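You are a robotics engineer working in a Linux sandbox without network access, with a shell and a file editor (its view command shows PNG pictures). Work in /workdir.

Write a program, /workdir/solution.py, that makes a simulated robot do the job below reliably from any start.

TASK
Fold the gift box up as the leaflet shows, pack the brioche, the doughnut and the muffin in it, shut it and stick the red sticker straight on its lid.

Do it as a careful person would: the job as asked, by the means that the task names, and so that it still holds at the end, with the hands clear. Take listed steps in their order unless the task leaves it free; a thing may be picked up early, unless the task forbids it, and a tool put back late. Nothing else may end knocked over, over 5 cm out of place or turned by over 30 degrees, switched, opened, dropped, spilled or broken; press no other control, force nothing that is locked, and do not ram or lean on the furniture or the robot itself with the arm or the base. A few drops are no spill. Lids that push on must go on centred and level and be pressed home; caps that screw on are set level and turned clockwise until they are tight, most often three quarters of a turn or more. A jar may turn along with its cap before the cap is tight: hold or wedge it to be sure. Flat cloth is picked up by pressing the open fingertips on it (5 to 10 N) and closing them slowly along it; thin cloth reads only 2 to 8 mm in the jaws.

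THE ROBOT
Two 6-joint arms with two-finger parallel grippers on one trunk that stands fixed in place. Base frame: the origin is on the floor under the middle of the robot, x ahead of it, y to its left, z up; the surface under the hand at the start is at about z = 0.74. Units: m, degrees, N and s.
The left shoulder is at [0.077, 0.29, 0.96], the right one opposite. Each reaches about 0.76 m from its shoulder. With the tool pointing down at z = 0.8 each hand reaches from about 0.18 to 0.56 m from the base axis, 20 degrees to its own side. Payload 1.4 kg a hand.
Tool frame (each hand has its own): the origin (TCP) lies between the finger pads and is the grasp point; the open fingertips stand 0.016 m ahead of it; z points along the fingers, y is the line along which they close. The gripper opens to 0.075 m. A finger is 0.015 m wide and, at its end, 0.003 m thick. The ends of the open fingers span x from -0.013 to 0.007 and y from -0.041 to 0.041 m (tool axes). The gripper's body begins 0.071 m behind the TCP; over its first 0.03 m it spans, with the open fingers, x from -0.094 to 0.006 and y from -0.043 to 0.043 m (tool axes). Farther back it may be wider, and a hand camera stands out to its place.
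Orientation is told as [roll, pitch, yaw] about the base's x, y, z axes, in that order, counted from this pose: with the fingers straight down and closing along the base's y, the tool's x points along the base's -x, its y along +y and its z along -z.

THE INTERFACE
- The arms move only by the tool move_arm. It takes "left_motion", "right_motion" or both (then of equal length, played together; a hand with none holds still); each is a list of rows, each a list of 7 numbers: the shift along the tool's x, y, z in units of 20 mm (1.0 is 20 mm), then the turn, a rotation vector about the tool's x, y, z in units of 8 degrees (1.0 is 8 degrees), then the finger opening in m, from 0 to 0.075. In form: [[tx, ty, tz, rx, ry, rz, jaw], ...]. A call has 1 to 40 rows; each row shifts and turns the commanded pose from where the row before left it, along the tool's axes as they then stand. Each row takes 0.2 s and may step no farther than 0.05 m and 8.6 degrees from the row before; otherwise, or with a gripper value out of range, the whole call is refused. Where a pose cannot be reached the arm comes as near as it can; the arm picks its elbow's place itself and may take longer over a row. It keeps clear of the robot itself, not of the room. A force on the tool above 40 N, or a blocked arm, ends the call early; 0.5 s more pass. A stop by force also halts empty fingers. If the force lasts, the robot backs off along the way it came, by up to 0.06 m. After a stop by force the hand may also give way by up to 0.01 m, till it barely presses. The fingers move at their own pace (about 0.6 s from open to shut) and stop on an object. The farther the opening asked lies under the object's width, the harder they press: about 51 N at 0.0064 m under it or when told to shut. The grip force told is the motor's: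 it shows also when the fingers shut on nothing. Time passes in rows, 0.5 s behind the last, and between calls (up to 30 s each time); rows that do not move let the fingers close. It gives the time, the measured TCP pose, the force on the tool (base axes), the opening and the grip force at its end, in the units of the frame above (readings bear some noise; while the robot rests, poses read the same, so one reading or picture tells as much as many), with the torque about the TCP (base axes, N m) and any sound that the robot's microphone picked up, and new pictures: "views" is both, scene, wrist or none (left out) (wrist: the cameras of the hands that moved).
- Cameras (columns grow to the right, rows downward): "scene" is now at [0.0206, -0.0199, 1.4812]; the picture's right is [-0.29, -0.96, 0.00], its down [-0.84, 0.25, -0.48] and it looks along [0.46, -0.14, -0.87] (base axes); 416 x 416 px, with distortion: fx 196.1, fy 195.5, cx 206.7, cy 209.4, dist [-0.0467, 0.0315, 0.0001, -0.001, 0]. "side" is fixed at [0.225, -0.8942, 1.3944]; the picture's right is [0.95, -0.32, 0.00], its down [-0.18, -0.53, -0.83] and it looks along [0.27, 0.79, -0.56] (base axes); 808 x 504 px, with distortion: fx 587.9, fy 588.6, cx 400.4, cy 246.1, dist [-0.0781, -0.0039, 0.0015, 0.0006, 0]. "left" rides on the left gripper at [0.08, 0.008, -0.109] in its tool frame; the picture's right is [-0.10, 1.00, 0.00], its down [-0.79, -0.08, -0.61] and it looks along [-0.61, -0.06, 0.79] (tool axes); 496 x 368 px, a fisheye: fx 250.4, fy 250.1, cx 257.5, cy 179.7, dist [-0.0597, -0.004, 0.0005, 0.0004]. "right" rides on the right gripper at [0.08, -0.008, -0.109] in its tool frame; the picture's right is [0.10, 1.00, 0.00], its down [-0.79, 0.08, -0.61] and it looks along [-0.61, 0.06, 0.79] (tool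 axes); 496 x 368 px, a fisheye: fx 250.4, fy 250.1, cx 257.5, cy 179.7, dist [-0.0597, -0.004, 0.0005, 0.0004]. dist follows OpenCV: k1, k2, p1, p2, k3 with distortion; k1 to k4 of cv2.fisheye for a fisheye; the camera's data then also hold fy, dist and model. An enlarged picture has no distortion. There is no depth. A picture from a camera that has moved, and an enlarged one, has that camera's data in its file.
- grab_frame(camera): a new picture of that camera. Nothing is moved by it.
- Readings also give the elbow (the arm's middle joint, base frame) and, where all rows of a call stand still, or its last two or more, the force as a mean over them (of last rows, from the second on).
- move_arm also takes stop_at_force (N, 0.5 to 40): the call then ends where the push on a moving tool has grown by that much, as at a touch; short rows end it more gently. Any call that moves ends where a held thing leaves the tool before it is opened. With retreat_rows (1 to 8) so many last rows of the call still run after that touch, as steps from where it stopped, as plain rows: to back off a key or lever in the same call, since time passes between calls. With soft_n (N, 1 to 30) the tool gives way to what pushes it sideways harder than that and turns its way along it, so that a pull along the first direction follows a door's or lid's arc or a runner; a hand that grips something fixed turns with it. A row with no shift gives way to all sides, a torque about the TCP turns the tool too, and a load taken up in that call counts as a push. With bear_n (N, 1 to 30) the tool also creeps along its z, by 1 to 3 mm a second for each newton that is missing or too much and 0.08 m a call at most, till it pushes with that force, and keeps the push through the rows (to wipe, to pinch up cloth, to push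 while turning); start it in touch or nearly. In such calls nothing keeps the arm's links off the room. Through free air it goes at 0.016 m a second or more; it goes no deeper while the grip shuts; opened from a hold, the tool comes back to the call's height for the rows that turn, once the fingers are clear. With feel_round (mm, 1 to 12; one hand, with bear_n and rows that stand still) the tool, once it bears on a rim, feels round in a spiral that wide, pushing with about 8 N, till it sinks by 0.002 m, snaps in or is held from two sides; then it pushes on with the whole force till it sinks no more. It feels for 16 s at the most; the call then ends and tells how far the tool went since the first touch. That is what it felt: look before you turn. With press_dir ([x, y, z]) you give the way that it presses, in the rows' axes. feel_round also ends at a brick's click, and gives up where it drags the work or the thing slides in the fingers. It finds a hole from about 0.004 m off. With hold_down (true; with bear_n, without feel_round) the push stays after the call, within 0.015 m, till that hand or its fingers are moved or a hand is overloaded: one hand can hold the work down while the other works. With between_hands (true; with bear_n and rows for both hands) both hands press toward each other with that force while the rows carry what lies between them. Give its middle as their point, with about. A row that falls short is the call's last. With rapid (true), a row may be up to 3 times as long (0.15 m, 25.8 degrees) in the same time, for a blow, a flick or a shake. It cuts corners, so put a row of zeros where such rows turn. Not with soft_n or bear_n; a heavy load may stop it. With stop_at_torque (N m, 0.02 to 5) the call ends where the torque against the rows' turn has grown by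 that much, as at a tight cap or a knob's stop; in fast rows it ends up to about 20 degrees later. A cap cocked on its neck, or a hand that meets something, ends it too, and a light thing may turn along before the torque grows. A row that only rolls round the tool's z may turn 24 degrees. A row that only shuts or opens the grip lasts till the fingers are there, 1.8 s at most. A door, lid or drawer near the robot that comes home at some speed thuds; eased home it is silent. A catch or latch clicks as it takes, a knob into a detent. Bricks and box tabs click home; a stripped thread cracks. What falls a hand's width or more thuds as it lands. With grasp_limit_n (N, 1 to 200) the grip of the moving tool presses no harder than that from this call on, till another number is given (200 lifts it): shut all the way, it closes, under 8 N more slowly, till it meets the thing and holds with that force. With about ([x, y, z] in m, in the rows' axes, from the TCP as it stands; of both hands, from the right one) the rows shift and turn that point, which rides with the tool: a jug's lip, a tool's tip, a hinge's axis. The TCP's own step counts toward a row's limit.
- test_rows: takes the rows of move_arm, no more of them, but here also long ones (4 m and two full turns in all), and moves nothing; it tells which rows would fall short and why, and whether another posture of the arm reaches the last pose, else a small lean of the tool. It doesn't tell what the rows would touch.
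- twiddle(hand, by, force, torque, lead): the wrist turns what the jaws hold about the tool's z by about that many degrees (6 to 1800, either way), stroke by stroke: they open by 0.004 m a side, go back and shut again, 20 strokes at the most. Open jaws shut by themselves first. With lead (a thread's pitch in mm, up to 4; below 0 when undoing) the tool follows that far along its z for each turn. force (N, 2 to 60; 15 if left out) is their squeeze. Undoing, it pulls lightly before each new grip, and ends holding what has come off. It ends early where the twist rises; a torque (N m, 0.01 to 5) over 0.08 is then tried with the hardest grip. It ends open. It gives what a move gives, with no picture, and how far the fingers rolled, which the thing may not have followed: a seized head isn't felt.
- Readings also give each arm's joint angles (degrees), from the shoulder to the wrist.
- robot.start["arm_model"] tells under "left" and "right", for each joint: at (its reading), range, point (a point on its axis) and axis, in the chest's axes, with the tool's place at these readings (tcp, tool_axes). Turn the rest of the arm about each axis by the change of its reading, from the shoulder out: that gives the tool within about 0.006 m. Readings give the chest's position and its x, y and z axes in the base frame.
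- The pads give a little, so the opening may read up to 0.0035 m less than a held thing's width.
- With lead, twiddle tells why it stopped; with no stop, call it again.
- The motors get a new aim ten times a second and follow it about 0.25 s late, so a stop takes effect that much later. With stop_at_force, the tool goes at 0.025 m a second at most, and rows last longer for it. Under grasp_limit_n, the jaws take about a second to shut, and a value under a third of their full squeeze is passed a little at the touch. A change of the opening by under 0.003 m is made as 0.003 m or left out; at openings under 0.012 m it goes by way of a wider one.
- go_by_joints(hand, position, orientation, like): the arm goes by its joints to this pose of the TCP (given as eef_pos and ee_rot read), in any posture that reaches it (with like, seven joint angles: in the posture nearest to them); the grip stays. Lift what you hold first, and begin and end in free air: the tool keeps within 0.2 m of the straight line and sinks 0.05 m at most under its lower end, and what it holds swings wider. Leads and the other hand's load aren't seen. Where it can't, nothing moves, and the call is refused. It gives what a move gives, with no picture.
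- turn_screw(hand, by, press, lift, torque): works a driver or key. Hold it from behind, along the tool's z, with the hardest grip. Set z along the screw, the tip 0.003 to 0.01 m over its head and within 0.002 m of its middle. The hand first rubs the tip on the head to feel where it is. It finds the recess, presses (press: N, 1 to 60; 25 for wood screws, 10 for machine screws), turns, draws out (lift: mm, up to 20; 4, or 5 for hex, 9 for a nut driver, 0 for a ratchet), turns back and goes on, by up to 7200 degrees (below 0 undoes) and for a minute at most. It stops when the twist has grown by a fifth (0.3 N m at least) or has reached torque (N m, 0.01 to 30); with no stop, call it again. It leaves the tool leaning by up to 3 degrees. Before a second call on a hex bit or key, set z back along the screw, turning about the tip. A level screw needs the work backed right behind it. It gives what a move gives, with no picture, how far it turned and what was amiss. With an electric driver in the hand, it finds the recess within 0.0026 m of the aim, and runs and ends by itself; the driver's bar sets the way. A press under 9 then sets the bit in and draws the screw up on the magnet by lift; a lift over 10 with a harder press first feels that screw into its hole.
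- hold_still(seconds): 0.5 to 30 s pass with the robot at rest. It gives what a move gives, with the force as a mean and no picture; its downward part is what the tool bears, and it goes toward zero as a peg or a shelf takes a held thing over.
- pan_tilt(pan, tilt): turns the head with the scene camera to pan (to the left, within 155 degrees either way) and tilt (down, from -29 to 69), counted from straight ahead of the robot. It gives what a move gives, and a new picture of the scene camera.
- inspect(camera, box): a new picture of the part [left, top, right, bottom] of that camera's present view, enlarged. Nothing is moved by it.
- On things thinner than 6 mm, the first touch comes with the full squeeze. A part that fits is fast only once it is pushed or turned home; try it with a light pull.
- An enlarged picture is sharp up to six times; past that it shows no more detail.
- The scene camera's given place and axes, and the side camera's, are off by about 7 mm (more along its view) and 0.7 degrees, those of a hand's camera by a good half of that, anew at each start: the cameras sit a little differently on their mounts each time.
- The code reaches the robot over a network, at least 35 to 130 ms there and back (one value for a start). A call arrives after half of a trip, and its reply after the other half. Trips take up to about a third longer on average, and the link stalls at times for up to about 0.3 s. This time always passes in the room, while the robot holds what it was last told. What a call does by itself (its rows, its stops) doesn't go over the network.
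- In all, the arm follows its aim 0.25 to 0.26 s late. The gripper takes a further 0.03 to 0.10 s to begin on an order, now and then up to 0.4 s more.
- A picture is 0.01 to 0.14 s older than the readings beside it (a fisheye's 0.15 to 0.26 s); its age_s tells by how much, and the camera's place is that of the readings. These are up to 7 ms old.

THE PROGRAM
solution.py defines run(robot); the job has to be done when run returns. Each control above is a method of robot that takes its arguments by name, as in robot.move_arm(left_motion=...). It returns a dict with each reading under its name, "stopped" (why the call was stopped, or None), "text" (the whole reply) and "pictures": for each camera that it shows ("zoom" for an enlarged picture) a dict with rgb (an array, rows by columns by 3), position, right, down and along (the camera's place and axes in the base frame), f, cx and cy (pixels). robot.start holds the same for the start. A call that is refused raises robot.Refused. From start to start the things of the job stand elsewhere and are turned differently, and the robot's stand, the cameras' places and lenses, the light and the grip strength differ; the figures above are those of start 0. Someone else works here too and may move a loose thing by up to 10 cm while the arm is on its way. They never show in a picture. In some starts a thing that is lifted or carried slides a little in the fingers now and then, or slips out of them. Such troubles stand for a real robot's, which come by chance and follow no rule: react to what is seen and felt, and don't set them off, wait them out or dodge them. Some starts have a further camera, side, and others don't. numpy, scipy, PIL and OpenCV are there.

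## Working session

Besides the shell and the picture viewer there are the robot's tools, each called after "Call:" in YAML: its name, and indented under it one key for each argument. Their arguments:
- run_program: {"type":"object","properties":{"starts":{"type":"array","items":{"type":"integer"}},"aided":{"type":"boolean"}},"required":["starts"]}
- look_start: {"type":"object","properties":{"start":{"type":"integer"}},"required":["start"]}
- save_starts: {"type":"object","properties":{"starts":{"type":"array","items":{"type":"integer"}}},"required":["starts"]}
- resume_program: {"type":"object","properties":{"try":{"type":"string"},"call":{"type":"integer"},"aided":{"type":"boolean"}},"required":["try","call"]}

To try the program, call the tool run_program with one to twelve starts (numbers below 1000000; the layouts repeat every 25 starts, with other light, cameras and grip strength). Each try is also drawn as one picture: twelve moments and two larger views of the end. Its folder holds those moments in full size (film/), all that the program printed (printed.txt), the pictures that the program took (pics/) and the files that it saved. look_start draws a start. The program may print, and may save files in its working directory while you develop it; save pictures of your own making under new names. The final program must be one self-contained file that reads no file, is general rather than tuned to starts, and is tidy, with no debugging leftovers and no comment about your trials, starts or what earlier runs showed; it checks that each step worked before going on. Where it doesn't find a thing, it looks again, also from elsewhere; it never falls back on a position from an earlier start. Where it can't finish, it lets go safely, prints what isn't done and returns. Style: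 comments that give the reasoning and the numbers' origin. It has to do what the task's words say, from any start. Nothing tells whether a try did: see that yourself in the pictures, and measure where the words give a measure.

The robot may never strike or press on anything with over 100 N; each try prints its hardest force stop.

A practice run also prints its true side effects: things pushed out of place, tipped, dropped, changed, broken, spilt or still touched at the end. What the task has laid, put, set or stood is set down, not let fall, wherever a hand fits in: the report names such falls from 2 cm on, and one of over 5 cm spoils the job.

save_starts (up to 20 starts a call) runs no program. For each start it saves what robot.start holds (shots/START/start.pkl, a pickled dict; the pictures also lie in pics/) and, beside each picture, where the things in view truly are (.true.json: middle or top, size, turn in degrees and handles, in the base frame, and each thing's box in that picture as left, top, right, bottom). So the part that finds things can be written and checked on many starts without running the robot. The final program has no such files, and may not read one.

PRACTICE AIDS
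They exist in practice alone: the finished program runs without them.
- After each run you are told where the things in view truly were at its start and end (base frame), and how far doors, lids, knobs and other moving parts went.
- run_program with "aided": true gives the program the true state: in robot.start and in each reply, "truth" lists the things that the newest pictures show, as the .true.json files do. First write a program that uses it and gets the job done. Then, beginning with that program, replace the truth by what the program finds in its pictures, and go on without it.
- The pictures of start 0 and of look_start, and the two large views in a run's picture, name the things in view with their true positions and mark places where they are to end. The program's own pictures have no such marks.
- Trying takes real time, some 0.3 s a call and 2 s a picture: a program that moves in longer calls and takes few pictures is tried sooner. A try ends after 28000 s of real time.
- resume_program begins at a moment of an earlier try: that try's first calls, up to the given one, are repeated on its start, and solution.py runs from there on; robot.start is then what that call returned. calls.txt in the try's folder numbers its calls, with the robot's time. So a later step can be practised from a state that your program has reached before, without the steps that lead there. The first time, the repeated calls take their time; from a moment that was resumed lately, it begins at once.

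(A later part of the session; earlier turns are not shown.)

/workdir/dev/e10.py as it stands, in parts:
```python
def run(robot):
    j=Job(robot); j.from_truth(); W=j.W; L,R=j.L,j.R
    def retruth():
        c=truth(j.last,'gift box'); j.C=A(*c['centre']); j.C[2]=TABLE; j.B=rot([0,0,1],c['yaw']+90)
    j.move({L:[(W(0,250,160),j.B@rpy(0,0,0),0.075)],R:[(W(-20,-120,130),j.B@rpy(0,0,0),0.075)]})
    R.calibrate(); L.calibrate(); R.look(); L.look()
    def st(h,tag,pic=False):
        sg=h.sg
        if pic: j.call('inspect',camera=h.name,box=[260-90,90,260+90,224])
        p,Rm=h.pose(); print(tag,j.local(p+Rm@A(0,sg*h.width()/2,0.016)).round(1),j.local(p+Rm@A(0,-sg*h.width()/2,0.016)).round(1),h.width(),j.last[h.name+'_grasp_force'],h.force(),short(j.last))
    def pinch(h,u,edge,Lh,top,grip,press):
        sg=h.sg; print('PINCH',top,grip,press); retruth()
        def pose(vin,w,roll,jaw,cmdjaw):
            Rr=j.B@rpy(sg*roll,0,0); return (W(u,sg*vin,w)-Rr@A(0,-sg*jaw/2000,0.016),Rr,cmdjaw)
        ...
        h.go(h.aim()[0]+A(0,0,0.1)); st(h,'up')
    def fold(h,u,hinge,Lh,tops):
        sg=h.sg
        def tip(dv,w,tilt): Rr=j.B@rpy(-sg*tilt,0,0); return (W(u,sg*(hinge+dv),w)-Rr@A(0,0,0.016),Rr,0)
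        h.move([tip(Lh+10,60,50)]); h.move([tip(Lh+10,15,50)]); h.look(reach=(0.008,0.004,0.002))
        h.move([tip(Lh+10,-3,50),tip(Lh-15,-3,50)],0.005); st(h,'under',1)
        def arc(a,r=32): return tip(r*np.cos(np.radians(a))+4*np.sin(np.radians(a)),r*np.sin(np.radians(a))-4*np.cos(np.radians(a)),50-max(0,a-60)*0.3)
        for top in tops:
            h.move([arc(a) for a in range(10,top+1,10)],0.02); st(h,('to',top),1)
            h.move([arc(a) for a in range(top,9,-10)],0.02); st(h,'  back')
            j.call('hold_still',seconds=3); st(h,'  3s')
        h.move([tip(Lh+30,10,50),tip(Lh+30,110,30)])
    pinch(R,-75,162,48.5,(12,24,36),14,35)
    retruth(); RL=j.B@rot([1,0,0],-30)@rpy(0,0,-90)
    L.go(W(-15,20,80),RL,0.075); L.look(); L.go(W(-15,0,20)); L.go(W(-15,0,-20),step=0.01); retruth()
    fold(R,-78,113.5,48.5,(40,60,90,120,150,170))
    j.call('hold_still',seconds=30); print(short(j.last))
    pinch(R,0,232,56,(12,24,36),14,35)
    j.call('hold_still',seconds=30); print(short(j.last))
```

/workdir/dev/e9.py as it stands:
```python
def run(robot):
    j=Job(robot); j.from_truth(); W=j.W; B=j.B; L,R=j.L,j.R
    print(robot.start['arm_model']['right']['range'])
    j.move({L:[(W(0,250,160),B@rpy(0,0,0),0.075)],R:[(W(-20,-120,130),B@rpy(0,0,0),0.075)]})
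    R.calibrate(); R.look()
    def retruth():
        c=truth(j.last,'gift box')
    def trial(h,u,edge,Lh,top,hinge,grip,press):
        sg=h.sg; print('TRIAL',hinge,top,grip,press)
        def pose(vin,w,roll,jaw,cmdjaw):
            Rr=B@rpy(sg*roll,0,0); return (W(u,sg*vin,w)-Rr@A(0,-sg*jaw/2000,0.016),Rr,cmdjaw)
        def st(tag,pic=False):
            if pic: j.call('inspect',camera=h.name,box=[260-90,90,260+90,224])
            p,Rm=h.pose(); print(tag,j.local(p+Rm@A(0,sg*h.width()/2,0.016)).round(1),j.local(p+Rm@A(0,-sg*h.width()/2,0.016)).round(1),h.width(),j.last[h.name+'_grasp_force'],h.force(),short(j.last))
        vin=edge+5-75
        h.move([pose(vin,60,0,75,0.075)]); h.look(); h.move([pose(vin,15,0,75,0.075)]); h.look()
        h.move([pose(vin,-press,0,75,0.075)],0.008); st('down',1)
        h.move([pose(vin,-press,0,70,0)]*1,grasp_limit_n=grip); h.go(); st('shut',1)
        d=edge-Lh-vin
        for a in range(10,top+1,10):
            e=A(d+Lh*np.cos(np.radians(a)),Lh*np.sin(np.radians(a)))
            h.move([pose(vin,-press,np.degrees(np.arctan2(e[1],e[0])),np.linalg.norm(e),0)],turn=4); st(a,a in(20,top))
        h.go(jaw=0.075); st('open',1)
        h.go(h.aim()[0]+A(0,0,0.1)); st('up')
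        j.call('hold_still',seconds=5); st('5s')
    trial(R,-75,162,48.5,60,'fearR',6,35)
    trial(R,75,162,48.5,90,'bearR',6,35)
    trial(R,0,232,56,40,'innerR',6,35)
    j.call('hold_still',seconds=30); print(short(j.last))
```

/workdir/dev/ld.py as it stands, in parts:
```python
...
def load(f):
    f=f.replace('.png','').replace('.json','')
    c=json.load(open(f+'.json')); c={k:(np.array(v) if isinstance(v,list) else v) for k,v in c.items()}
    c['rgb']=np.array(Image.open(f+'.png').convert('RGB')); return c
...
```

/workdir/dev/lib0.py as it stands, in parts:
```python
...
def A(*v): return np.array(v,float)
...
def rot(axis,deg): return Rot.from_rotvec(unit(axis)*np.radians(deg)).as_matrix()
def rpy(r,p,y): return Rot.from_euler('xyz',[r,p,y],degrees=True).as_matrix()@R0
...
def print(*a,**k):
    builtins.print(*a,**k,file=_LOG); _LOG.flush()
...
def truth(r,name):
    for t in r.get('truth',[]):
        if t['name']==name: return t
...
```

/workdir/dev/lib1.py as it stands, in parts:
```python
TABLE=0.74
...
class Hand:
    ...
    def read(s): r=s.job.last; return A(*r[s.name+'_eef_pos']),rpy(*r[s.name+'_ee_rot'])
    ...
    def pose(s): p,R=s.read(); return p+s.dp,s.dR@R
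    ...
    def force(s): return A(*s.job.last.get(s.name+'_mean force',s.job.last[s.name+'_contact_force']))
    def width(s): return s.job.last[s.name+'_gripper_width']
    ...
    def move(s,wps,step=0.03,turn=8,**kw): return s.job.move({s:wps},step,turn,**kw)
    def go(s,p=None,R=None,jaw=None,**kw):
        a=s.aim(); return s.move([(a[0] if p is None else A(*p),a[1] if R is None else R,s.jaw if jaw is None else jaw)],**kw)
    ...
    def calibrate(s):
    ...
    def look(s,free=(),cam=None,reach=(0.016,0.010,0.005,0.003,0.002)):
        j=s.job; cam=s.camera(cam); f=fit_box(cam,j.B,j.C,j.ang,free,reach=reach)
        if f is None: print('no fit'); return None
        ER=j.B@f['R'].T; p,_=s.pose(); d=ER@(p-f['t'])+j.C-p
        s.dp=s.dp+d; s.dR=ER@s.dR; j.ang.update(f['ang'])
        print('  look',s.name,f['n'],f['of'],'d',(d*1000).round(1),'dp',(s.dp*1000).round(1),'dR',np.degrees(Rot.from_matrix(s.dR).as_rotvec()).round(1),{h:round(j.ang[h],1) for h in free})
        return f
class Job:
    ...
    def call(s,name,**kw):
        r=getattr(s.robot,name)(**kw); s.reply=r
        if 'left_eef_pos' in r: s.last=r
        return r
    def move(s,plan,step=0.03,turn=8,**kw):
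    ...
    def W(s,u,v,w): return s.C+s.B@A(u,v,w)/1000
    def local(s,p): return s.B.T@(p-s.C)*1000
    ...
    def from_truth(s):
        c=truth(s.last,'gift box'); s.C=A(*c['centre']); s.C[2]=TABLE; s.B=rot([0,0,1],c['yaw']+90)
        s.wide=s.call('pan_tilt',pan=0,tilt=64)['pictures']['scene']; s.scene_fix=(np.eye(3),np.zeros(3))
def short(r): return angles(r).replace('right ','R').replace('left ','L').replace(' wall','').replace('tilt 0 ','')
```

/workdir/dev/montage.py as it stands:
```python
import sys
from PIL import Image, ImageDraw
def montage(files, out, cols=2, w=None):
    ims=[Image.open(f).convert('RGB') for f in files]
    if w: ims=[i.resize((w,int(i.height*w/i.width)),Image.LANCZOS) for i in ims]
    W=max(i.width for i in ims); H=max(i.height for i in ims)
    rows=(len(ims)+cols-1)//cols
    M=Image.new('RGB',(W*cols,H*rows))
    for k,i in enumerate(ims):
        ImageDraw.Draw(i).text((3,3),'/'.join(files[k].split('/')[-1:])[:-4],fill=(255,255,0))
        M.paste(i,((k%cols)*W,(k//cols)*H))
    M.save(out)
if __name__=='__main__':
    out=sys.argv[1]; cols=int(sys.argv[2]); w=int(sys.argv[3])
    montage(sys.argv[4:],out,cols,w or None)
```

View /workdir/dev/m.png

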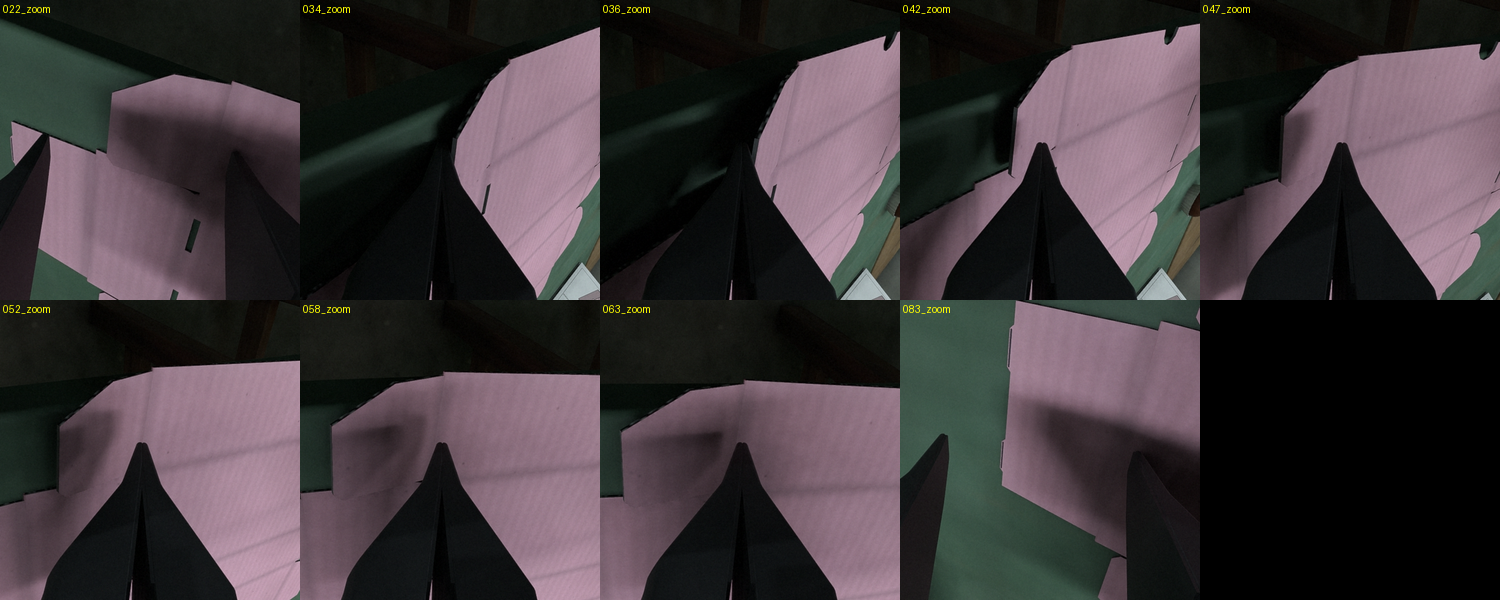

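```bash
cd /workdir; python3 - <<'EOF'
s=open('dev/e10.py').read()
a=s.index('    def fold'); 
s=s[:a]+'''    def fold(h,u,hinge,Lh,tops):
        sg=h.sg
        def tip(dv,w,tilt): Rr=j.B@rpy(-sg*tilt,0,0); return (W(u,sg*(hinge+dv),w)-Rr@A(0,sg*0.0375,0.016),Rr,0.075)
        h.move([tip(Lh+10,60,50)]); h.move([tip(Lh+10,15,50)]); h.look(reach=(0.012,0.008,0.004,0.002))
        h.move([tip(Lh+10,-1,50),tip(Lh-14,-1,50)],0.005); st(h,'under',1)
        def arc(a,r=30): return tip(r*np.cos(np.radians(a)),r*np.sin(np.radians(a)),50-max(0,a-60)*0.2)
        for top in tops:
            h.move([arc(a) for a in range(10,top+1,10)],0.02); st(h,('to',top),1)
            h.move([arc(a) for a in range(top,9,-10)],0.02); st(h,'  back')
            j.call('hold_still',seconds=3); st(h,'  3s')
        h.move([tip(Lh+30,10,50),tip(Lh+30,110,30)])
    pinch(R,-75,162,48.5,(12,24,30),10,35)
    R.go(W(-75,-220,100),j.B@rpy(40,0,0))
    retruth(); RL=j.B@rot([1,0,0],-30)@rpy(0,0,-90)
    L.go(W(-15,20,100),RL,0.075); L.calibrate(); L.look(); L.go(W(-25,0,20)); L.go(W(-25,0,-20),step=0.01); retruth()
    fold(R,-78,113.5,48.5,(40,60,90,120,150,170))
    j.call('hold_still',seconds=30); print(short(j.last))
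    j.call('hold_still',seconds=30); print(short(j.last))
'''
s=s.replace('R.calibrate(); L.calibrate(); R.look(); L.look()','R.calibrate(); R.look()')
open('dev/e11.py','w').write(s)
EOF
cat dev/lib0.py dev/boxmodel.py dev/lib1.py dev/e11.py > solution.py
```

```text
(no output)
```

Call:
run_program:
  starts: [21]
  aided: true

```text
start 21: the program ran to its end; ended at 146 s after 57 calls; force stops 0; side effects: gift box is still touched; gift box front is still touched; picture: runs/017_start21/film.png
truly, at the start (base frame, m): gift box middle [0.389, -0.005, 0.741], turned -88.0 degrees; brioche middle [0.395, 0.295, 0.757]; gift box inside top [0.393, -0.005, 0.742], turned -88.0 degrees; doughnut middle [0.486, 0.296, 0.758]; muffin middle [0.575, 0.292, 0.758]; red sticker middle [0.529, -0.349, 0.815], turned -90.0 degrees; gift box left front ear middle [0.306, 0.129, 0.741], turned to -0.0 degrees (shut 90.0, open 0.0); gift box left wall top middle [0.383, 0.169, 0.741], turned to 0.0 degrees (shut 90.0, open 0.0); gift box left inner wall middle [0.383, 0.199, 0.741], turned to 0.0 degrees (shut 90.0, open 0.0); gift box left outer wall middle [0.384, 0.139, 0.741], turned to 0.0 degrees (shut 90.0, open 0.0); gift box left back ear middle [0.463, 0.133, 0.741], turned to 0.0 degrees (shut 90.0, open 0.0); gift box front wall middle [0.309, -0.007, 0.741], turned to -0.0 degrees (shut 90.0, open 0.0); cocoa bun packet middle [0.455, -0.64, 0.819], turned -90.0 degrees; gift box right inner wall middle [0.394, -0.209, 0.741], turned to 0.0 degrees (shut 90.0, open 0.0); green label clip middle [0.36, -0.695, 0.777], turned -90.0 degrees; gift box back wall middle [0.469, -0.003, 0.741], turned to -0.0 degrees (shut 90.0, open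 0.0)
truly, at the end (base frame, m): gift box middle [0.399, -0.027, 0.741], turned -88.0 degrees; brioche middle [0.395, 0.295, 0.757]; gift box inside top [0.403, -0.026, 0.742], turned -88.0 degrees; doughnut middle [0.486, 0.296, 0.758]; muffin middle [0.575, 0.292, 0.758]; red sticker middle [0.529, -0.349, 0.815], turned -90.0 degrees; gift box front wall middle [0.319, -0.029, 0.741], turned to 0.0 degrees (shut 90.0, open 0.0); gift box back wall middle [0.479, -0.024, 0.741], turned to -0.0 degrees (shut 90.0, open 0.0); gift box right outer wall middle [0.404, -0.17, 0.741], turned to 0.0 degrees (shut 90.0, open 0.0); gift box right front ear middle [0.325, -0.165, 0.741], turned to 0.0 degrees (shut 90.0, open 0.0); gift box right back ear middle [0.482, -0.16, 0.741], turned to 0.0 degrees (shut 90.0, open 0.0); gift box right wall top middle [0.405, -0.201, 0.741], turned to -0.0 degrees (shut 90.0, open 0.0); gift box left outer wall middle [0.394, 0.117, 0.741], turned to 0.0 degrees (shut 90.0, open 0.0); gift box right inner wall middle [0.406, -0.231, 0.741], turned to -0.0 degrees (shut 90.0, open 0.0); gift box left front ear middle [0.316, 0.107, 0.741], turned to 0.0 degrees (shut 90.0, open 0.0); gift box lid middle [0.558, -0.021, 0.741], turned to 0.0 degrees (shut 90.0, open 0.0)
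truly, parts that move: gift box left front ear turns from 90 (shut) to 0 (open) degrees: -0 at the start, -0 to -0 on the way, 0 at the end; gift box left wall top turns from 90 (shut) to 0 (open) degrees: 0 at the start, 0 to 0 on the way, 0 at the end; gift box left inner wall turns from 90 (shut) to 0 (open) degrees: 0 at the start, 0 to 0 on the way, 0 at the end; gift box left outer wall turns from 90 (shut) to 0 (open) degrees: 0 at the start, 0 to 0 on the way, 0 at the end; gift box left back ear turns from 90 (shut) to 0 (open) degrees: 0 at the start, 0 to 0 on the way, 0 at the end; gift box front wall turns from 90 (shut) to 0 (open) degrees: -0 at the start, -0 to -0 on the way, 0 at the end; gift box right inner wall turns from 90 (shut) to 0 (open) degrees: 0 at the start, 0 to 0 on the way, -0 at the end; gift box back wall turns from 90 (shut) to 0 (open) degrees: -0 at the start, -0 to -0 on the way, -0 at the end
```

```bash
cd /workdir; d=$(ls -d runs/* | tail -1); cat $d/log.txt | cut -c1-200; python3 dev/montage.py dev/m.png 5 300 $(ls $d/pics/*zoom.png | tail -n +3)
```

```text
right mount [ 0.9  1.8 -3.2] [ 0.07  0.   -0.11]
  look right 307 419 d [ 2.3 -4.7 -0.3] dp [ 2.3 -4.7 -0.3] dR [-0.3  1.6 -0.8] {}
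PINCH (12, 24, 30) 10 35
  look right 201 410 d [ 1.4 -0.7  1.6] dp [ 3.7 -5.5  1.3] dR [-0.6  1.8 -0.8] {}
  look right 184 408 d [-1.2 -0.8  0.9] dp [ 2.5 -6.3  2.2] dR [-0.6  1.8 -0.7] {}
down [ -76.5 -164.9    0.3] [-76.8 -90.5   1.9] 0.0744 0.0 [-2.1 -5.3 25.6] box [0.389, -0.005, 0.741] -88.0 
shut [ -76.6 -161.5    0.3] [-76.8 -91.2   1.9] 0.0703 8.0 [ 0.1  -4.63 26.65] box [0.389, -0.006, 0.741] -88.0 
12 [ -76.1 -147.2    8.3] [-76.7 -91.3   2.6] 0.0562 0.1 [ 0.4 -2.8 23. ] box [0.389, -0.006, 0.741] -88.0 
24 [ -74.7 -117.2    7.8] [-74.9 -97.    3.2] 0.0207 0.1 [-0.4  4.  18.4] box [0.389, -0.009, 0.741] -88.0 
30 [ -74.3 -108.7    5.6] [ -74.4 -101.2    3.3] 0.0078 0.0 [-1.7  3.2 13.6] box [0.39, -0.013, 0.741] -88.0 
open [ -73.3 -170.5   33.1] [ -75.4 -102.5    3. ] 0.0744 0.0 [ 0.77  0.1  19.26] box [0.39, -0.017, 0.741] -88.0 
up [ -75.7 -163.7   87.9] [-76.2 -93.7  60.7] 0.0751 0.0 [-0.1  0.  -0.8] box [0.39, -0.017, 0.741] -88.0 
left mount [-19.2   3.1  19.1] [ 3.62  0.   -6.99]
  look left 212 415 d [-2.  28.8 -2.2] dp [-2.  28.8 -2.2] dR [ 2.4 -5.4 -5.1] {}
  look right 155 402 d [2.2 2.7 0. ] dp [ 4.7 -3.6  2.2] dR [ 0.7  1.8 -0.9] {}
under [ -74.  -160.     2.3] [ -72.3 -110.6   58.9] 0.0751 0.0 [-0.1 -7.7  8.1] box [0.395, -0.024, 0.741] -87.0 
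('to', 40) [ -73.4 -158.8    7.3] [ -73.7 -105.6   60.3] 0.0751 0.1 [ 0.1 -7.4  0.7] box [0.395, -0.024, 0.741] -87.0 Rfront ear=4.0
  back [ -73.4 -159.7    2.9] [ -73.5 -107.4   56.8] 0.0751 0.1 [-1.5 -6.7  5.2] box [0.395, -0.024, 0.741] -87.0 
  3s [ -73.5 -159.7    3. ] [ -73.5 -107.4   56.9] 0.0751 0.2 [-0.53 -5.8   4.47] box [0.395, -0.024, 0.741] -87.0 
('to', 60) [ -72.9 -157.5   12.4] [ -72.8 -103.    64. ] 0.0751 0.1 [ 1.1 -8.5  0.6] box [0.395, -0.024, 0.741] -87.0 Rfront ear=9.9
  back [ -73.6 -159.8    3.2] [ -73.7 -107.6   57.1] 0.0751 0.1 [-0.2 -6.7  5.4] box [0.395, -0.024, 0.741] -87.0 
  3s [ -73.6 -159.8    3.2] [ -73.5 -107.6   57.2] 0.0751 0.1 [-0.85 -5.89  4.15] box [0.395, -0.024, 0.741] -87.0 
('to', 90) [ -73.3 -152.2   14.1] [-72.5 -90.3  56.7] 0.0751 0.1 [  0.4 -10.8   1.4] box [0.397, -0.022, 0.741] -88.0 Rfront ear=10.8
  back [ -75.2 -156.2    3. ] [ -74.9 -104.8   57.7] 0.0751 0.1 [-0.3 -5.1  5.3] box [0.397, -0.022, 0.741] -88.0 
  3s [ -75.1 -156.3    3.1] [ -74.8 -104.9   57.8] 0.0751 0.1 [-0.42 -4.76  3.66] box [0.397, -0.022, 0.741] -88.0 
('to', 120) [ -73.2 -151.     9.7] [-72.5 -83.4  42.5] 0.0751 0.4 [  1.9 -12.5   1.2] box [0.397, -0.022, 0.741] -88.0 Rfront ear=5.7
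  back [ -79.  -143.     5.7] [-79.1 -94.6  63.1] 0.0751 0.0 [-0.9 -0.4  1.2] box [0.398, -0.024, 0.741] -88.0 
  3s [ -79.  -143.3    5.8] [-78.9 -94.9  63.2] 0.0751 0.1 [-0.3   0.19  0.21] box [0.398, -0.024, 0.741] -88.0 
('to', 150) [ -82.4 -115.9   16.3] [-80.1 -51.8  53.2] 0.074 0.0 [ -0.9 -16.8   7.6] box [0.398, -0.024, 0.741] -88.0 
  back [ -79.5 -143.3    5.4] [-79.5 -94.5  62.5] 0.0751 0.1 [-0.7  0.   0.4] box [0.399, -0.025, 0.741] -88.0 
  3s [ -79.7 -143.1    4.8] [-79.6 -94.5  62. ] 0.0751 0.1 [-0.19  0.24  0.33] box [0.399, -0.025, 0.741] -88.0 
('to', 170) [ -84.3 -119.5   14.7] [-81.8 -53.2  46.5] 0.0736 0.0 [ -2.2 -25.3  14. ] box [0.399, -0.025, 0.741] -88.0 
  back [ -80.3 -143.1    5.6] [-79.8 -94.3  62.7] 0.0751 0.1 [-1.6  0.5 -0.2] box [0.399, -0.025, 0.741] -88.0 
  3s [ -80.3 -143.1    5.7] [-79.8 -94.3  62.8] 0.0751 0.0 [-0.27  0.2   0.29] box [0.399, -0.025, 0.741] -88.0 
box [0.399, -0.026, 0.741] -88.0 
box [0.399, -0.027, 0.741] -88.0 
```

```bash
cd /workdir
ls shots/3 shots/3/pics; python3 - <<'EOF'
import json,glob,numpy as np
for n in range(25):
    T={}
    for f in glob.glob(f'/workdir/shots/{n}/**/*.true.json',recursive=True):
        d=json.load(open(f))
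        for t in (d if isinstance(d,list) else d.get('things',[])): T[t['name']]=t
    if n==0: print(list(T), T['muffin'])
    g=lambda k:np.round(T[k].get('centre',T[k].get('top'))[:2],3).tolist() if k in T else None
    print(n,'box',g('gift box'),'u',T['gift box']['yaw']+90,'B',g('brioche'),'D',g('doughnut'),'M',g('muffin'),'S',g('red sticker'),T.get('red sticker',{}).get('yaw'))
EOF
```

```text
shots/3:
pics
start.pkl

shots/3/pics:
000_left.json
000_left.png
000_left.true.json
000_right.json
000_right.png
000_right.true.json
000_scene.json
000_scene.png
000_scene.true.json
000_side.json
000_side.png
000_side.true.json
['gift box', 'brioche', 'gift box inside', 'doughnut', 'muffin', 'red sticker', 'gift box left inner wall', 'gift box left wall top', 'gift box left front ear', 'gift box left outer wall', 'gift box front wall', 'gift box left back ear', 'gift box right front ear', 'gift box left lid wing', 'gift box right outer wall', 'gift box back wall'] {'name': 'muffin', 'centre': [0.575, 0.192, 0.758], 'corners': [[0.6, 0.189, 0.754], [0.585, 0.216, 0.758], [0.553, 0.205, 0.758], [0.566, 0.173, 0.758]], 'top_z': 0.776, 'box': [301, 200, 325, 229]}
0 box [0.453, -0.144] u 15.0 B [0.395, 0.195] D [0.486, 0.196] M [0.575, 0.192] S [0.411, -0.456] -96.0
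1 box [0.389, -0.061] u -81.0 B [0.245, 0.195] D [0.336, 0.196] M [0.425, 0.192] S [0.218, -0.483] -98.0
2 box [0.283, -0.051] u -22.0 B [0.245, 0.245] D [0.336, 0.246] M [0.425, 0.242] S [0.235, -0.383] -119.0
3 box [0.348, 0.002] u 98.0 B [0.245, 0.295] D [0.336, 0.296] M [0.425, 0.292] S [0.285, -0.377] -86.0
4 box [0.366, -0.069] u 13.0 B [0.295, 0.195] D [0.386, 0.196] M [0.475, 0.192] S [0.267, -0.427] -104.0
5 box [0.292, -0.029] u -24.0 B [0.245, 0.295] D [0.336, 0.296] M [0.425, 0.292] S [0.399, -0.402] -66.0
6 box [0.443, -0.08] u 10.0 B [0.345, 0.195] D [0.436, 0.196] M [0.525, 0.192] S [0.502, -0.349] -129.0
7 box [0.316, -0.031] u -49.0 B [0.245, 0.195] D [0.336, 0.196] M [0.425, 0.192] S [0.429, -0.406] -129.0
8 box [0.447, -0.003] u -71.0 B [0.295, 0.245] D [0.386, 0.246] M [0.475, 0.242] S [0.474, -0.385] -127.0
9 box [0.466, 0.171] u -49.0 B [0.345, 0.345] D [0.436, 0.346] M [0.524, 0.338] S [0.467, -0.347] -61.0
10 box [0.417, 0.034] u 8.0 B [0.345, 0.295] D [0.436, 0.296] M [0.525, 0.292] S [0.527, -0.259] -93.0
11 box [0.482, -0.107] u -1.0 B [0.395, 0.195] D [0.486, 0.196] M [0.575, 0.192] S [0.468, -0.466] -123.0
12 box [0.288, -0.14] u 12.0 B [0.245, 0.145] D [0.336, 0.146] M [0.425, 0.142] S [0.374, -0.492] -103.0
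13 box [0.405, -0.119] u -28.0 B [0.345, 0.245] D [0.436, 0.246] M [0.525, 0.242] S [0.328, -0.447] -60.0
14 box [0.403, 0.035] u 20.0 B [0.345, 0.345] D [0.436, 0.346] M [0.525, 0.342] S [0.524, -0.257] -73.0
15 box [0.464, -0.205] u -30.0 B [0.395, 0.145] D [0.486, 0.146] M [0.575, 0.142] S [0.352, -0.507] -78.0
16 box [0.356, 0.003] u -12.0 B [0.345, 0.345] D [0.436, 0.346] M [0.525, 0.342] S [0.307, -0.347] -66.0
17 box [0.411, -0.009] u 18.0 B [0.345, 0.245] D [0.436, 0.246] M [0.525, 0.242] S [0.496, -0.321] -111.0
18 box [0.347, -0.084] u 31.0 B [0.295, 0.195] D [0.386, 0.196] M [0.475, 0.192] S [0.473, -0.453] -110.0
19 box [0.394, -0.132] u 66.0 B [0.295, 0.195] D [0.386, 0.196] M [0.475, 0.192] S [0.302, -0.383] -71.0
20 box [0.346, -0.069] u 51.0 B [0.295, 0.195] D [0.386, 0.196] M [0.475, 0.192] S [0.269, -0.365] -73.0
21 box [0.389, -0.005] u 2.0 B [0.395, 0.295] D [0.486, 0.296] M [0.575, 0.292] S [0.529, -0.349] -90.0
22 box [0.377, 0.016] u 0.0 B [0.395, 0.245] D [0.486, 0.246] M [0.575, 0.242] S [0.497, -0.392] -74.0
23 box [0.417, 0.08] u 145.0 B [0.293, 0.292] D [0.383, 0.293] M [0.475, 0.292] S [0.348, -0.281] -97.0
24 box [0.465, -0.012] u -6.0 B [0.445, 0.195] D [0.536, 0.196] M [0.625, 0.192] S [0.569, -0.365] -104.0
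```

```bash
cd /workdir; cat > dev/e12.py <<'EOF'
def run(robot):
    j=Job(robot); j.from_truth(); W=j.W; L,R=j.L,j.R
    def retruth():
        c=truth(j.last,'gift box'); j.C=A(*c['centre']); j.C[2]=TABLE; j.B=rot([0,0,1],c['yaw']+90)
    j.move({L:[(W(0,110,130),j.B@rpy(0,0,0),0.075)],R:[(W(0,-110,130),j.B@rpy(0,0,0),0.075)]})
    R.calibrate(); L.calibrate(); R.look(); L.look()
    def st(tag,pic=False):
        if pic: j.call('grab_frame',camera='side')
        o=[]
        for h in(L,R):
            p,Rm=h.pose(); o+=[j.local(p+Rm@A(0,h.sg*h.width()/2,0.016)).round(0),h.force().round(0)]
        print(tag,*o,short(j.last))
    def both(pts,step=0.02,**kw):
        def tip(h,u,v,w,tilt): Rr=j.B@rpy(-h.sg*tilt,0,0); return (W(u,h.sg*v,w)-Rr@A(0,h.sg*0.0375,0.016),Rr,0.075)
        return j.move({h:[tip(h,*p) for p in pts] for h in(L,R)},step,**kw)
    def squeeze(u,hinge,Lh,tops):
        retruth(); e=hinge+Lh
        both([(u,e+10,60,10)],0.03); both([(u,e+10,15,10)]); L.look(); R.look()
        both([(u,e+8,-3,10)],0.005); st('down'); both([(u,e-30,-3,10)],0.008); st('push',1)
        def arc(a):
            r=Lh-np.interp(a,[0,20,45],[30,22,14]); c,s=np.cos(np.radians(a)),np.sin(np.radians(a)); 
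            return (u,hinge+r*c,np.interp(a,[0,20,45],[Lh,Lh,Lh-14])*s+np.interp(a,[0,10,45,60],[0,7,4,0]),np.interp(a,[0,20,70,100],[10,35,20,0]))
        both([arc(a) for a in(4,8,12)]); st(12); both([arc(a) for a in(16,20,25)]); st(25,1)
        a0=30
        for top in tops:
            both([arc(a) for a in range(a0,top+1,10)]); st(('to',top),1); a0=top-40
            both([arc(a) for a in range(top,a0-1,-10)]); st('  back'); j.call('hold_still',seconds=3); st('  3s')
        p=arc(a0); both([(u,p[1]+20,p[2],p[3]),(u,p[1]+20,110,10)]); st('away',1)
    squeeze(-72,113.5,48.5,(60,90,120,150))
    j.call('hold_still',seconds=30); st('30s')
    squeeze(0,176.4,55.4,(60,90,120,150))
    j.call('hold_still',seconds=30); st('30s')
EOF
cat dev/lib0.py dev/boxmodel.py dev/lib1.py dev/e12.py > solution.py
```

```text
(no output)
```

Call:
run_program:
  starts: [21]
  aided: true

```text
start 21: the program ran to its end; ended at 140 s after 66 calls; force stops 0; side effects: none; picture: runs/018_start21/film.png
truly, at the start (base frame, m): gift box middle [0.389, -0.005, 0.741], turned -88.0 degrees; brioche middle [0.395, 0.295, 0.757]; gift box inside top [0.393, -0.005, 0.742], turned -88.0 degrees; doughnut middle [0.486, 0.296, 0.758]; muffin middle [0.575, 0.292, 0.758]; red sticker middle [0.529, -0.349, 0.815], turned -90.0 degrees; gift box left front ear middle [0.306, 0.129, 0.741], turned to -0.0 degrees (shut 90.0, open 0.0); gift box left wall top middle [0.383, 0.169, 0.741], turned to 0.0 degrees (shut 90.0, open 0.0); gift box left inner wall middle [0.383, 0.199, 0.741], turned to 0.0 degrees (shut 90.0, open 0.0); gift box left outer wall middle [0.384, 0.139, 0.741], turned to 0.0 degrees (shut 90.0, open 0.0); gift box left back ear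 middle [0.463, 0.133, 0.741], turned to 0.0 degrees (shut 90.0, open 0.0); gift box front wall middle [0.309, -0.007, 0.741], turned to -0.0 degrees (shut 90.0, open 0.0); cocoa bun packet middle [0.455, -0.64, 0.819], turned -90.0 degrees; gift box right inner wall middle [0.394, -0.209, 0.741], turned to 0.0 degrees (shut 90.0, open 0.0); green label clip middle [0.36, -0.695, 0.777], turned -90.0 degrees; gift box back wall middle [0.469, -0.003, 0.741], turned to -0.0 degrees (shut 90.0, open 0.0)
truly, at the end (base frame, m): gift box middle [0.382, -0.008, 0.741], turned -88.0 degrees; brioche middle [0.395, 0.295, 0.757]; gift box inside top [0.386, -0.008, 0.742], turned -88.0 degrees; doughnut middle [0.486, 0.296, 0.758]; muffin middle [0.575, 0.292, 0.758]; red sticker middle [0.529, -0.349, 0.815], turned -90.0 degrees; gift box right outer wall middle [0.387, -0.152, 0.741], turned to -0.0 degrees (shut 90.0, open 0.0); gift box left outer wall middle [0.377, 0.136, 0.741], turned to -0.0 degrees (shut 90.0, open 0.0); gift box right wall top middle [0.388, -0.182, 0.741], turned to -0.0 degrees (shut 90.0, open 0.0); gift box left wall top middle [0.376, 0.166, 0.741], turned to -0.0 degrees (shut 90.0, open 0.0); gift box left inner wall middle [0.375, 0.196, 0.741], turned to 0.0 degrees (shut 90.0, open 0.0); gift box right inner wall middle [0.389, -0.212, 0.741], turned to 0.1 degrees (shut 90.0, open 0.0); gift box right back ear middle [0.465, -0.142, 0.741], turned to 0.0 degrees (shut 90.0, open 0.0); gift box left back ear middle [0.455, 0.13, 0.741], turned to 0.0 degrees (shut 90.0, open 0.0); gift box right front ear middle [0.308, -0.146, 0.747], turned to 16.1 degrees (shut 90.0, open 0.0); gift box left front ear middle [0.299, 0.124,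 0.747], turned to 14.4 degrees (shut 90.0, open 0.0)
truly, parts that move: gift box left front ear turns from 90 (shut) to 0 (open) degrees: -0 at the start, -0 to 38.1 on the way, 14.4 at the end; gift box left wall top turns from 90 (shut) to 0 (open) degrees: 0 at the start, 0 to 0 on the way, -0 at the end; gift box left inner wall turns from 90 (shut) to 0 (open) degrees: 0 at the start, 0 to 0 on the way, 0 at the end; gift box left outer wall turns from 90 (shut) to 0 (open) degrees: 0 at the start, 0 to 0 on the way, -0 at the end; gift box left back ear turns from 90 (shut) to 0 (open) degrees: 0 at the start, 0 to 0 on the way, 0 at the end; gift box front wall turns from 90 (shut) to 0 (open) degrees: -0 at the start, -0 to 0.1 on the way, -0 at the end; gift box right inner wall turns from 90 (shut) to 0 (open) degrees: 0 at the start, 0 to 0.1 on the way, 0.1 at the end; gift box back wall turns from 90 (shut) to 0 (open) degrees: -0 at the start, -0 to -0 on the way, -0 at the end
```

```bash
cd /workdir; d=$(ls -d runs/* | tail -1); cat $d/log.txt | cut -c1-230; python3 dev/montage.py dev/m.png 4 400 $(ls $d/pics/*side.png | tail -n +2)
```

```text
right mount [-8.8  6.9  9.4] [ 1.7  0.  -3. ]
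left mount [-15.8  -5.5  16.5] [-1.42  0.    2.65]
  look right 322 419 d [ -6.4 -10.2  12.3] dp [ -6.4 -10.2  12.3] dR [ 1.3  1.6 -3.7] {}
  look left 300 419 d [-7.5 12.2 11.4] dp [-7.5 12.2 11.4] dR [0.1 1.6 2.2] {}
  look left 115 405 d [-1.6  2.8 -1.9] dp [-9.1 15.   9.4] dR [0.1 2.  1.9] {}
  look right 140 405 d [-0.1 -3.2 -1.1] dp [ -6.5 -13.4  11.3] dR [ 1.2  2.3 -3.2] {}
down [-73. 173.  10.] [-3.  1. 11.] [ -71. -172.   11.] [ 0. -2.  8.] box [0.389, -0.005, 0.741] -88.0 
push [-74. 166.   9.] [-2.  9. 11.] [ -72. -164.   10.] [-1. -7.  7.] box [0.389, -0.004, 0.741] -88.0 
12 [-73. 168.  12.] [1. 6. 2.] [ -73. -165.   12.] [ 2. -5.  0.] box [0.388, -0.004, 0.741] -89.0 
25 [-77. 167.  14.] [ 1.  6. -1.] [ -78. -167.   14.] [ 1. -6. -0.] box [0.383, -0.007, 0.741] -89.0 Lfront ear=0.7 Rfront ear=1.9
('to', 60) [-81. 165.  24.] [-1.  8.  1.] [ -78. -164.   25.] [ 1. -6.  1.] box [0.381, -0.005, 0.741] -88.0 Lfront ear=15.4 Rfront ear=16.4
  back [-79. 168.  13.] [-0.  6.  4.] [ -77. -167.   16.] [-0. -6.  1.] box [0.382, -0.005, 0.741] -88.0 Lfront ear=1.3 Rfront ear=6.1
  3s [-79. 168.  13.] [-0.  6.  3.] [ -77. -167.   16.] [ 0. -6.  1.] box [0.382, -0.005, 0.741] -88.0 Lfront ear=1.3 Rfront ear=6.0
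('to', 90) [-83. 155.  39.] [0. 6. 3.] [ -79. -153.   41.] [-1. -6.  4.] box [0.381, -0.005, 0.741] -88.0 Lfront ear=38.1 Rfront ear=41.2
  back [-81. 167.  20.] [-1.  6.  2.] [ -78. -164.   23.] [ 1. -5.  1.] box [0.381, -0.005, 0.741] -88.0 Lfront ear=10.2 Rfront ear=14.1
  3s [-81. 167.  20.] [0. 5. 1.] [ -78. -165.   23.] [ 1. -5.  1.] box [0.381, -0.005, 0.741] -88.0 Lfront ear=9.6 Rfront ear=14.1
  !! ['left hand out of reach, approached as far as the arm can: row 6 (row 6: the arm would meet the other arm; short by 0.005 m and 4.0 degrees)', 'right hand out of reach, approached as far as the arm can: row 6 (row 6: the arm
  STOP stopped in row 6 (left hand): the arm was blocked (hand on something outside); the commanded pose is now the measured one
('to', 120) [-84. 165.  34.] [ 0. -1.  0.] [ -81. -163.   37.] [ 0.  1. -1.] box [0.381, -0.005, 0.741] -88.0 Lfront ear=14.4 Rfront ear=16.1
  !! ['left hand out of reach, approached as far as the arm can: row 3 (row 3: the arm would meet the other arm; short by 0.01 m and 1.0 degrees)', 'right hand out of reach, approached as far as the arm can: row 3 (row 3: the arm 
  STOP stopped in row 3 (left hand): the arm was blocked (arm near the other arm); the commanded pose is now the measured one
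  back [-77. 137.  33.] [-0. -0. -1.] [ -76. -134.   35.] [-0.  0.  0.] box [0.381, -0.005, 0.741] -88.0 Lfront ear=14.4 Rfront ear=16.1
  3s [-77. 137.  33.] [-0. -0. -0.] [ -77. -134.   35.] [ 0.  0. -0.] box [0.381, -0.005, 0.741] -88.0 Lfront ear=14.4 Rfront ear=16.1
  !! ['left hand out of reach, approached as far as the arm can: row 4 (row 4: the arm would meet the other arm; short by 0.006 m and 4.0 degrees)', 'right hand out of reach, approached as far as the arm can: row 4 (row 4: the arm
  STOP stopped in row 4 (left hand): the arm was blocked (arm near the other arm); the commanded pose is now the measured one
('to', 150) [-76. 121.  33.] [ 0. -0. -1.] [ -74. -120.   34.] [-0. -1.  0.] box [0.381, -0.005, 0.741] -88.0 Rfront ear=16.1 Lfront ear=14.4
  !! ['left hand out of reach, approached as far as the arm can: row 2 (row 2: the arm would meet the other arm; short by 0.009 m and 2.0 degrees)', 'right hand out of reach, approached as far as the arm can: row 2 (row 2: the arm
  STOP stopped in row 2 (left hand): the arm was blocked (arm near the other arm); the commanded pose is now the measured one
  back [-77. 120.  32.] [ 1. -1. -1.] [ -76. -120.   32.] [-1. -0. -0.] box [0.381, -0.005, 0.741] -88.0 Rfront ear=16.1 Lfront ear=14.4
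  3s [-77. 120.  32.] [ 0. -0.  0.] [ -76. -120.   32.] [0. 0. 0.] box [0.381, -0.005, 0.741] -88.0 Rfront ear=16.1 Lfront ear=14.4
  !! ['left hand out of reach, approached as far as the arm can: row 2 (row 2: the arm would meet the other arm; short by 0.004 m and 4.0 degrees)', 'stops so far: 4']
  STOP None
away [-73. 122.  34.] [-2.  0. -1.] [ -72. -121.   35.] [ 0. -0.  0.] box [0.381, -0.005, 0.741] -88.0 Rfront ear=16.1 Lfront ear=14.4
30s [-73. 121.  34.] [-0.  0.  0.] [ -71. -120.   35.] [-0. -0.  0.] box [0.381, -0.005, 0.741] -88.0 Rfront ear=16.1 Lfront ear=14.4
  !! ['stops so far: 4']
  !! ['stops so far: 4']
  look left 232 407 d [-2.  -2.7  2.3] dp [-11.1  12.3  11.7] dR [-0.6  2.3  1.9] {}
  look right 249 407 d [-2.3  3.5  1. ] dp [ -8.8 -10.   12.3] dR [ 1.8  2.4 -3.6] {}
  !! ['stops so far: 4']
down [ -2. 238.  12.] [-2.  0.  8.] [  -0. -238.   11.] [-1.  0.  8.] box [0.381, -0.005, 0.741] -88.0 Lfront ear=14.4 Rfront ear=16.1
  !! ['stops so far: 4']
push [ -2. 233.  12.] [-0.  7.  8.] [   0. -233.   12.] [-1. -5.  8.] box [0.381, -0.005, 0.741] -88.0 Lfront ear=14.4 Rfront ear=16.1
  !! ['stops so far: 4']
12 [ -4. 205.  17.] [ 0. -0. -0.] [  -4. -207.   14.] [-1.  0.  0.] box [0.382, -0.008, 0.741] -88.0 Rfront ear=16.1 Lfront ear=14.4
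  !! ['stops so far: 4']
25 [  0. 207.  26.] [-0.  0. -1.] [  -0. -208.   24.] [ 1. -0. -0.] box [0.382, -0.008, 0.741] -88.0 Rfront ear=16.1 Lfront ear=14.4
  !! ['stops so far: 4']
('to', 60) [ -2. 197.  33.] [-1.  0. -0.] [  -3. -198.   30.] [ 2. -1. -1.] box [0.382, -0.008, 0.741] -88.0 Rfront ear=16.1 Lfront ear=14.4
  !! ['stops so far: 4']
  back [ -0. 207.  26.] [ 1.  0. -0.] [  -1. -208.   24.] [-2.  0.  1.] box [0.382, -0.008, 0.741] -88.0 Rfront ear=16.1 Lfront ear=14.4
  3s [ -0. 207.  26.] [-0. -0.  0.] [  -1. -208.   24.] [-0. -0.  0.] box [0.382, -0.008, 0.741] -88.0 Rfront ear=16.1 Lfront ear=14.4
  !! ['stops so far: 4']
('to', 90) [  1. 176.  43.] [1. 1. 0.] [   2. -175.   40.] [ 0. -1.  0.] box [0.382, -0.008, 0.741] -88.0 Rfront ear=16.1 Lfront ear=14.4
  !! ['stops so far: 4']
  back [ -3. 201.  32.] [-1.  0.  0.] [  -1. -203.   31.] [-1.  0.  0.] box [0.382, -0.008, 0.741] -88.0 Rfront ear=16.1 Lfront ear=14.4
  3s [ -2. 202.  32.] [ 0. -0. -0.] [  -1. -202.   31.] [ 0.  0. -0.] box [0.382, -0.008, 0.741] -88.0 Rfront ear=16.1 Lfront ear=14.4
  !! ['stops so far: 4']
('to', 120) [ -1. 154.  37.] [-0.  1.  0.] [   1. -156.   34.] [-0. -0. -0.] box [0.382, -0.008, 0.741] -88.0 Rfront ear=16.1 Lfront ear=14.4
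  !! ['stops so far: 4']
  back [ -2. 182.  39.] [ 1. -1. -1.] [  -2. -183.   36.] [ 0.  0. -0.] box [0.382, -0.008, 0.741] -88.0 Rfront ear=16.1 Lfront ear=14.4
  3s [ -2. 183.  39.] [ 0. -0. -0.] [  -2. -183.   36.] [ 1.  0. -0.] box [0.382, -0.008, 0.741] -88.0 Rfront ear=16.1 Lfront ear=14.4
  !! ['stops so far: 4']
('to', 150) [ -2. 142.  22.] [-2.  1.  1.] [  -1. -141.   20.] [-2. -2.  1.] box [0.382, -0.008, 0.741] -88.0 Lfront ear=14.4 Rfront ear=16.1
  !! ['stops so far: 4']
  back [ -1. 160.  36.] [-1.  0. -1.] [  -1. -161.   34.] [ 0. -0. -0.] box [0.382, -0.008, 0.741] -88.0 Rfront ear=16.1 Lfront ear=14.4
  3s [ -1. 160.  36.] [ 0. -0. -0.] [  -1. -160.   34.] [ 0.  0. -0.] box [0.382, -0.008, 0.741] -88.0 Rfront ear=16.1 Lfront ear=14.4
  !! ['stops so far: 4']
away [ -2. 182. 108.] [ 1. -1. -0.] [  -1. -183.  105.] [ 1.  1. -0.] box [0.382, -0.008, 0.741] -88.0 Rfront ear=16.1 Lfront ear=14.4
30s [ -1. 182. 108.] [ 0. -0. -0.] [  -1. -183.  106.] [ 0.  0. -0.] box [0.382, -0.008, 0.741] -88.0 Rfront ear=16.1 Lfront ear=14.4
```

View /workdir/dev/m.png

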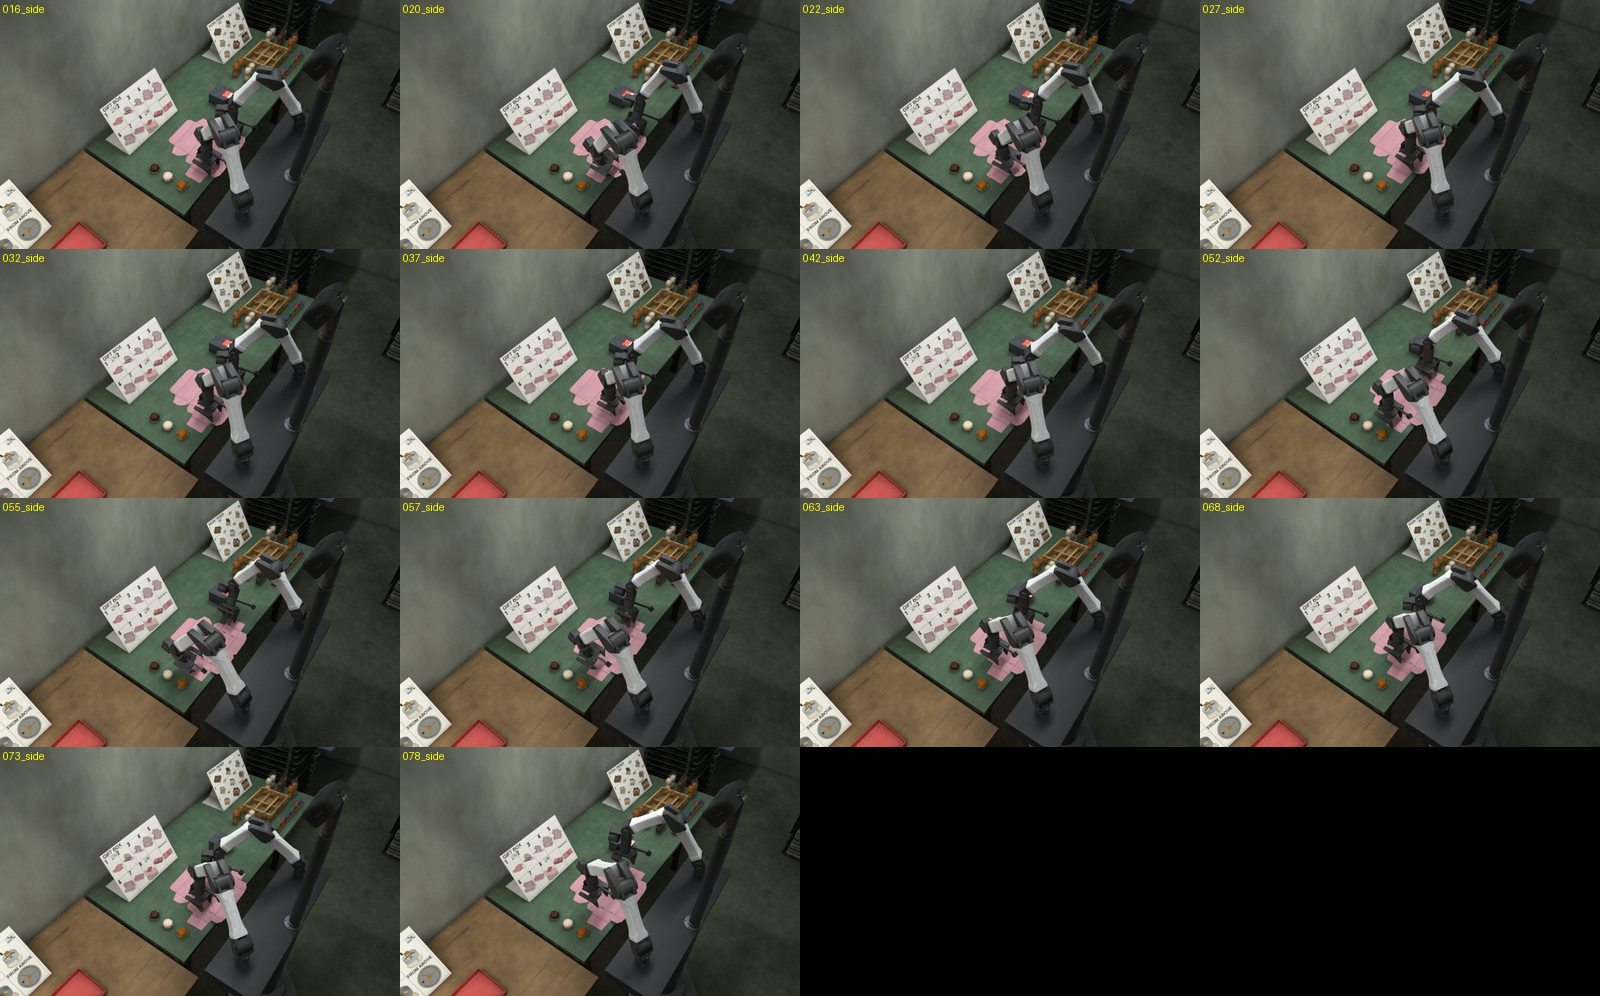

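```bash
cd /workdir; python3 dev/montage.py dev/m.png 3 496 runs/018_start21/pics/004_zoom.png runs/018_start21/pics/006_zoom.png runs/011_start21/pics/004_zoom.png runs/011_start21/pics/006_zoom.png $(ls runs/017_start21/pics/*zoom.png | sed -n 3p) $(ls runs/016_start21/pics/*zoom.png | sed -n 2p); cat runs/018_start21/pics/004_zoom.json
```

```text
{"position": [0.3111, -0.1267, 0.9811], "right": [-0.1363, 0.9906, 0.003], "down": [0.7799, 0.1055, 0.6169], "along": [0.6109, 0.0864, -0.787], "f": 535.0, "cx": 246.3, "cy": 327.8, "age_s": 0.232}
```

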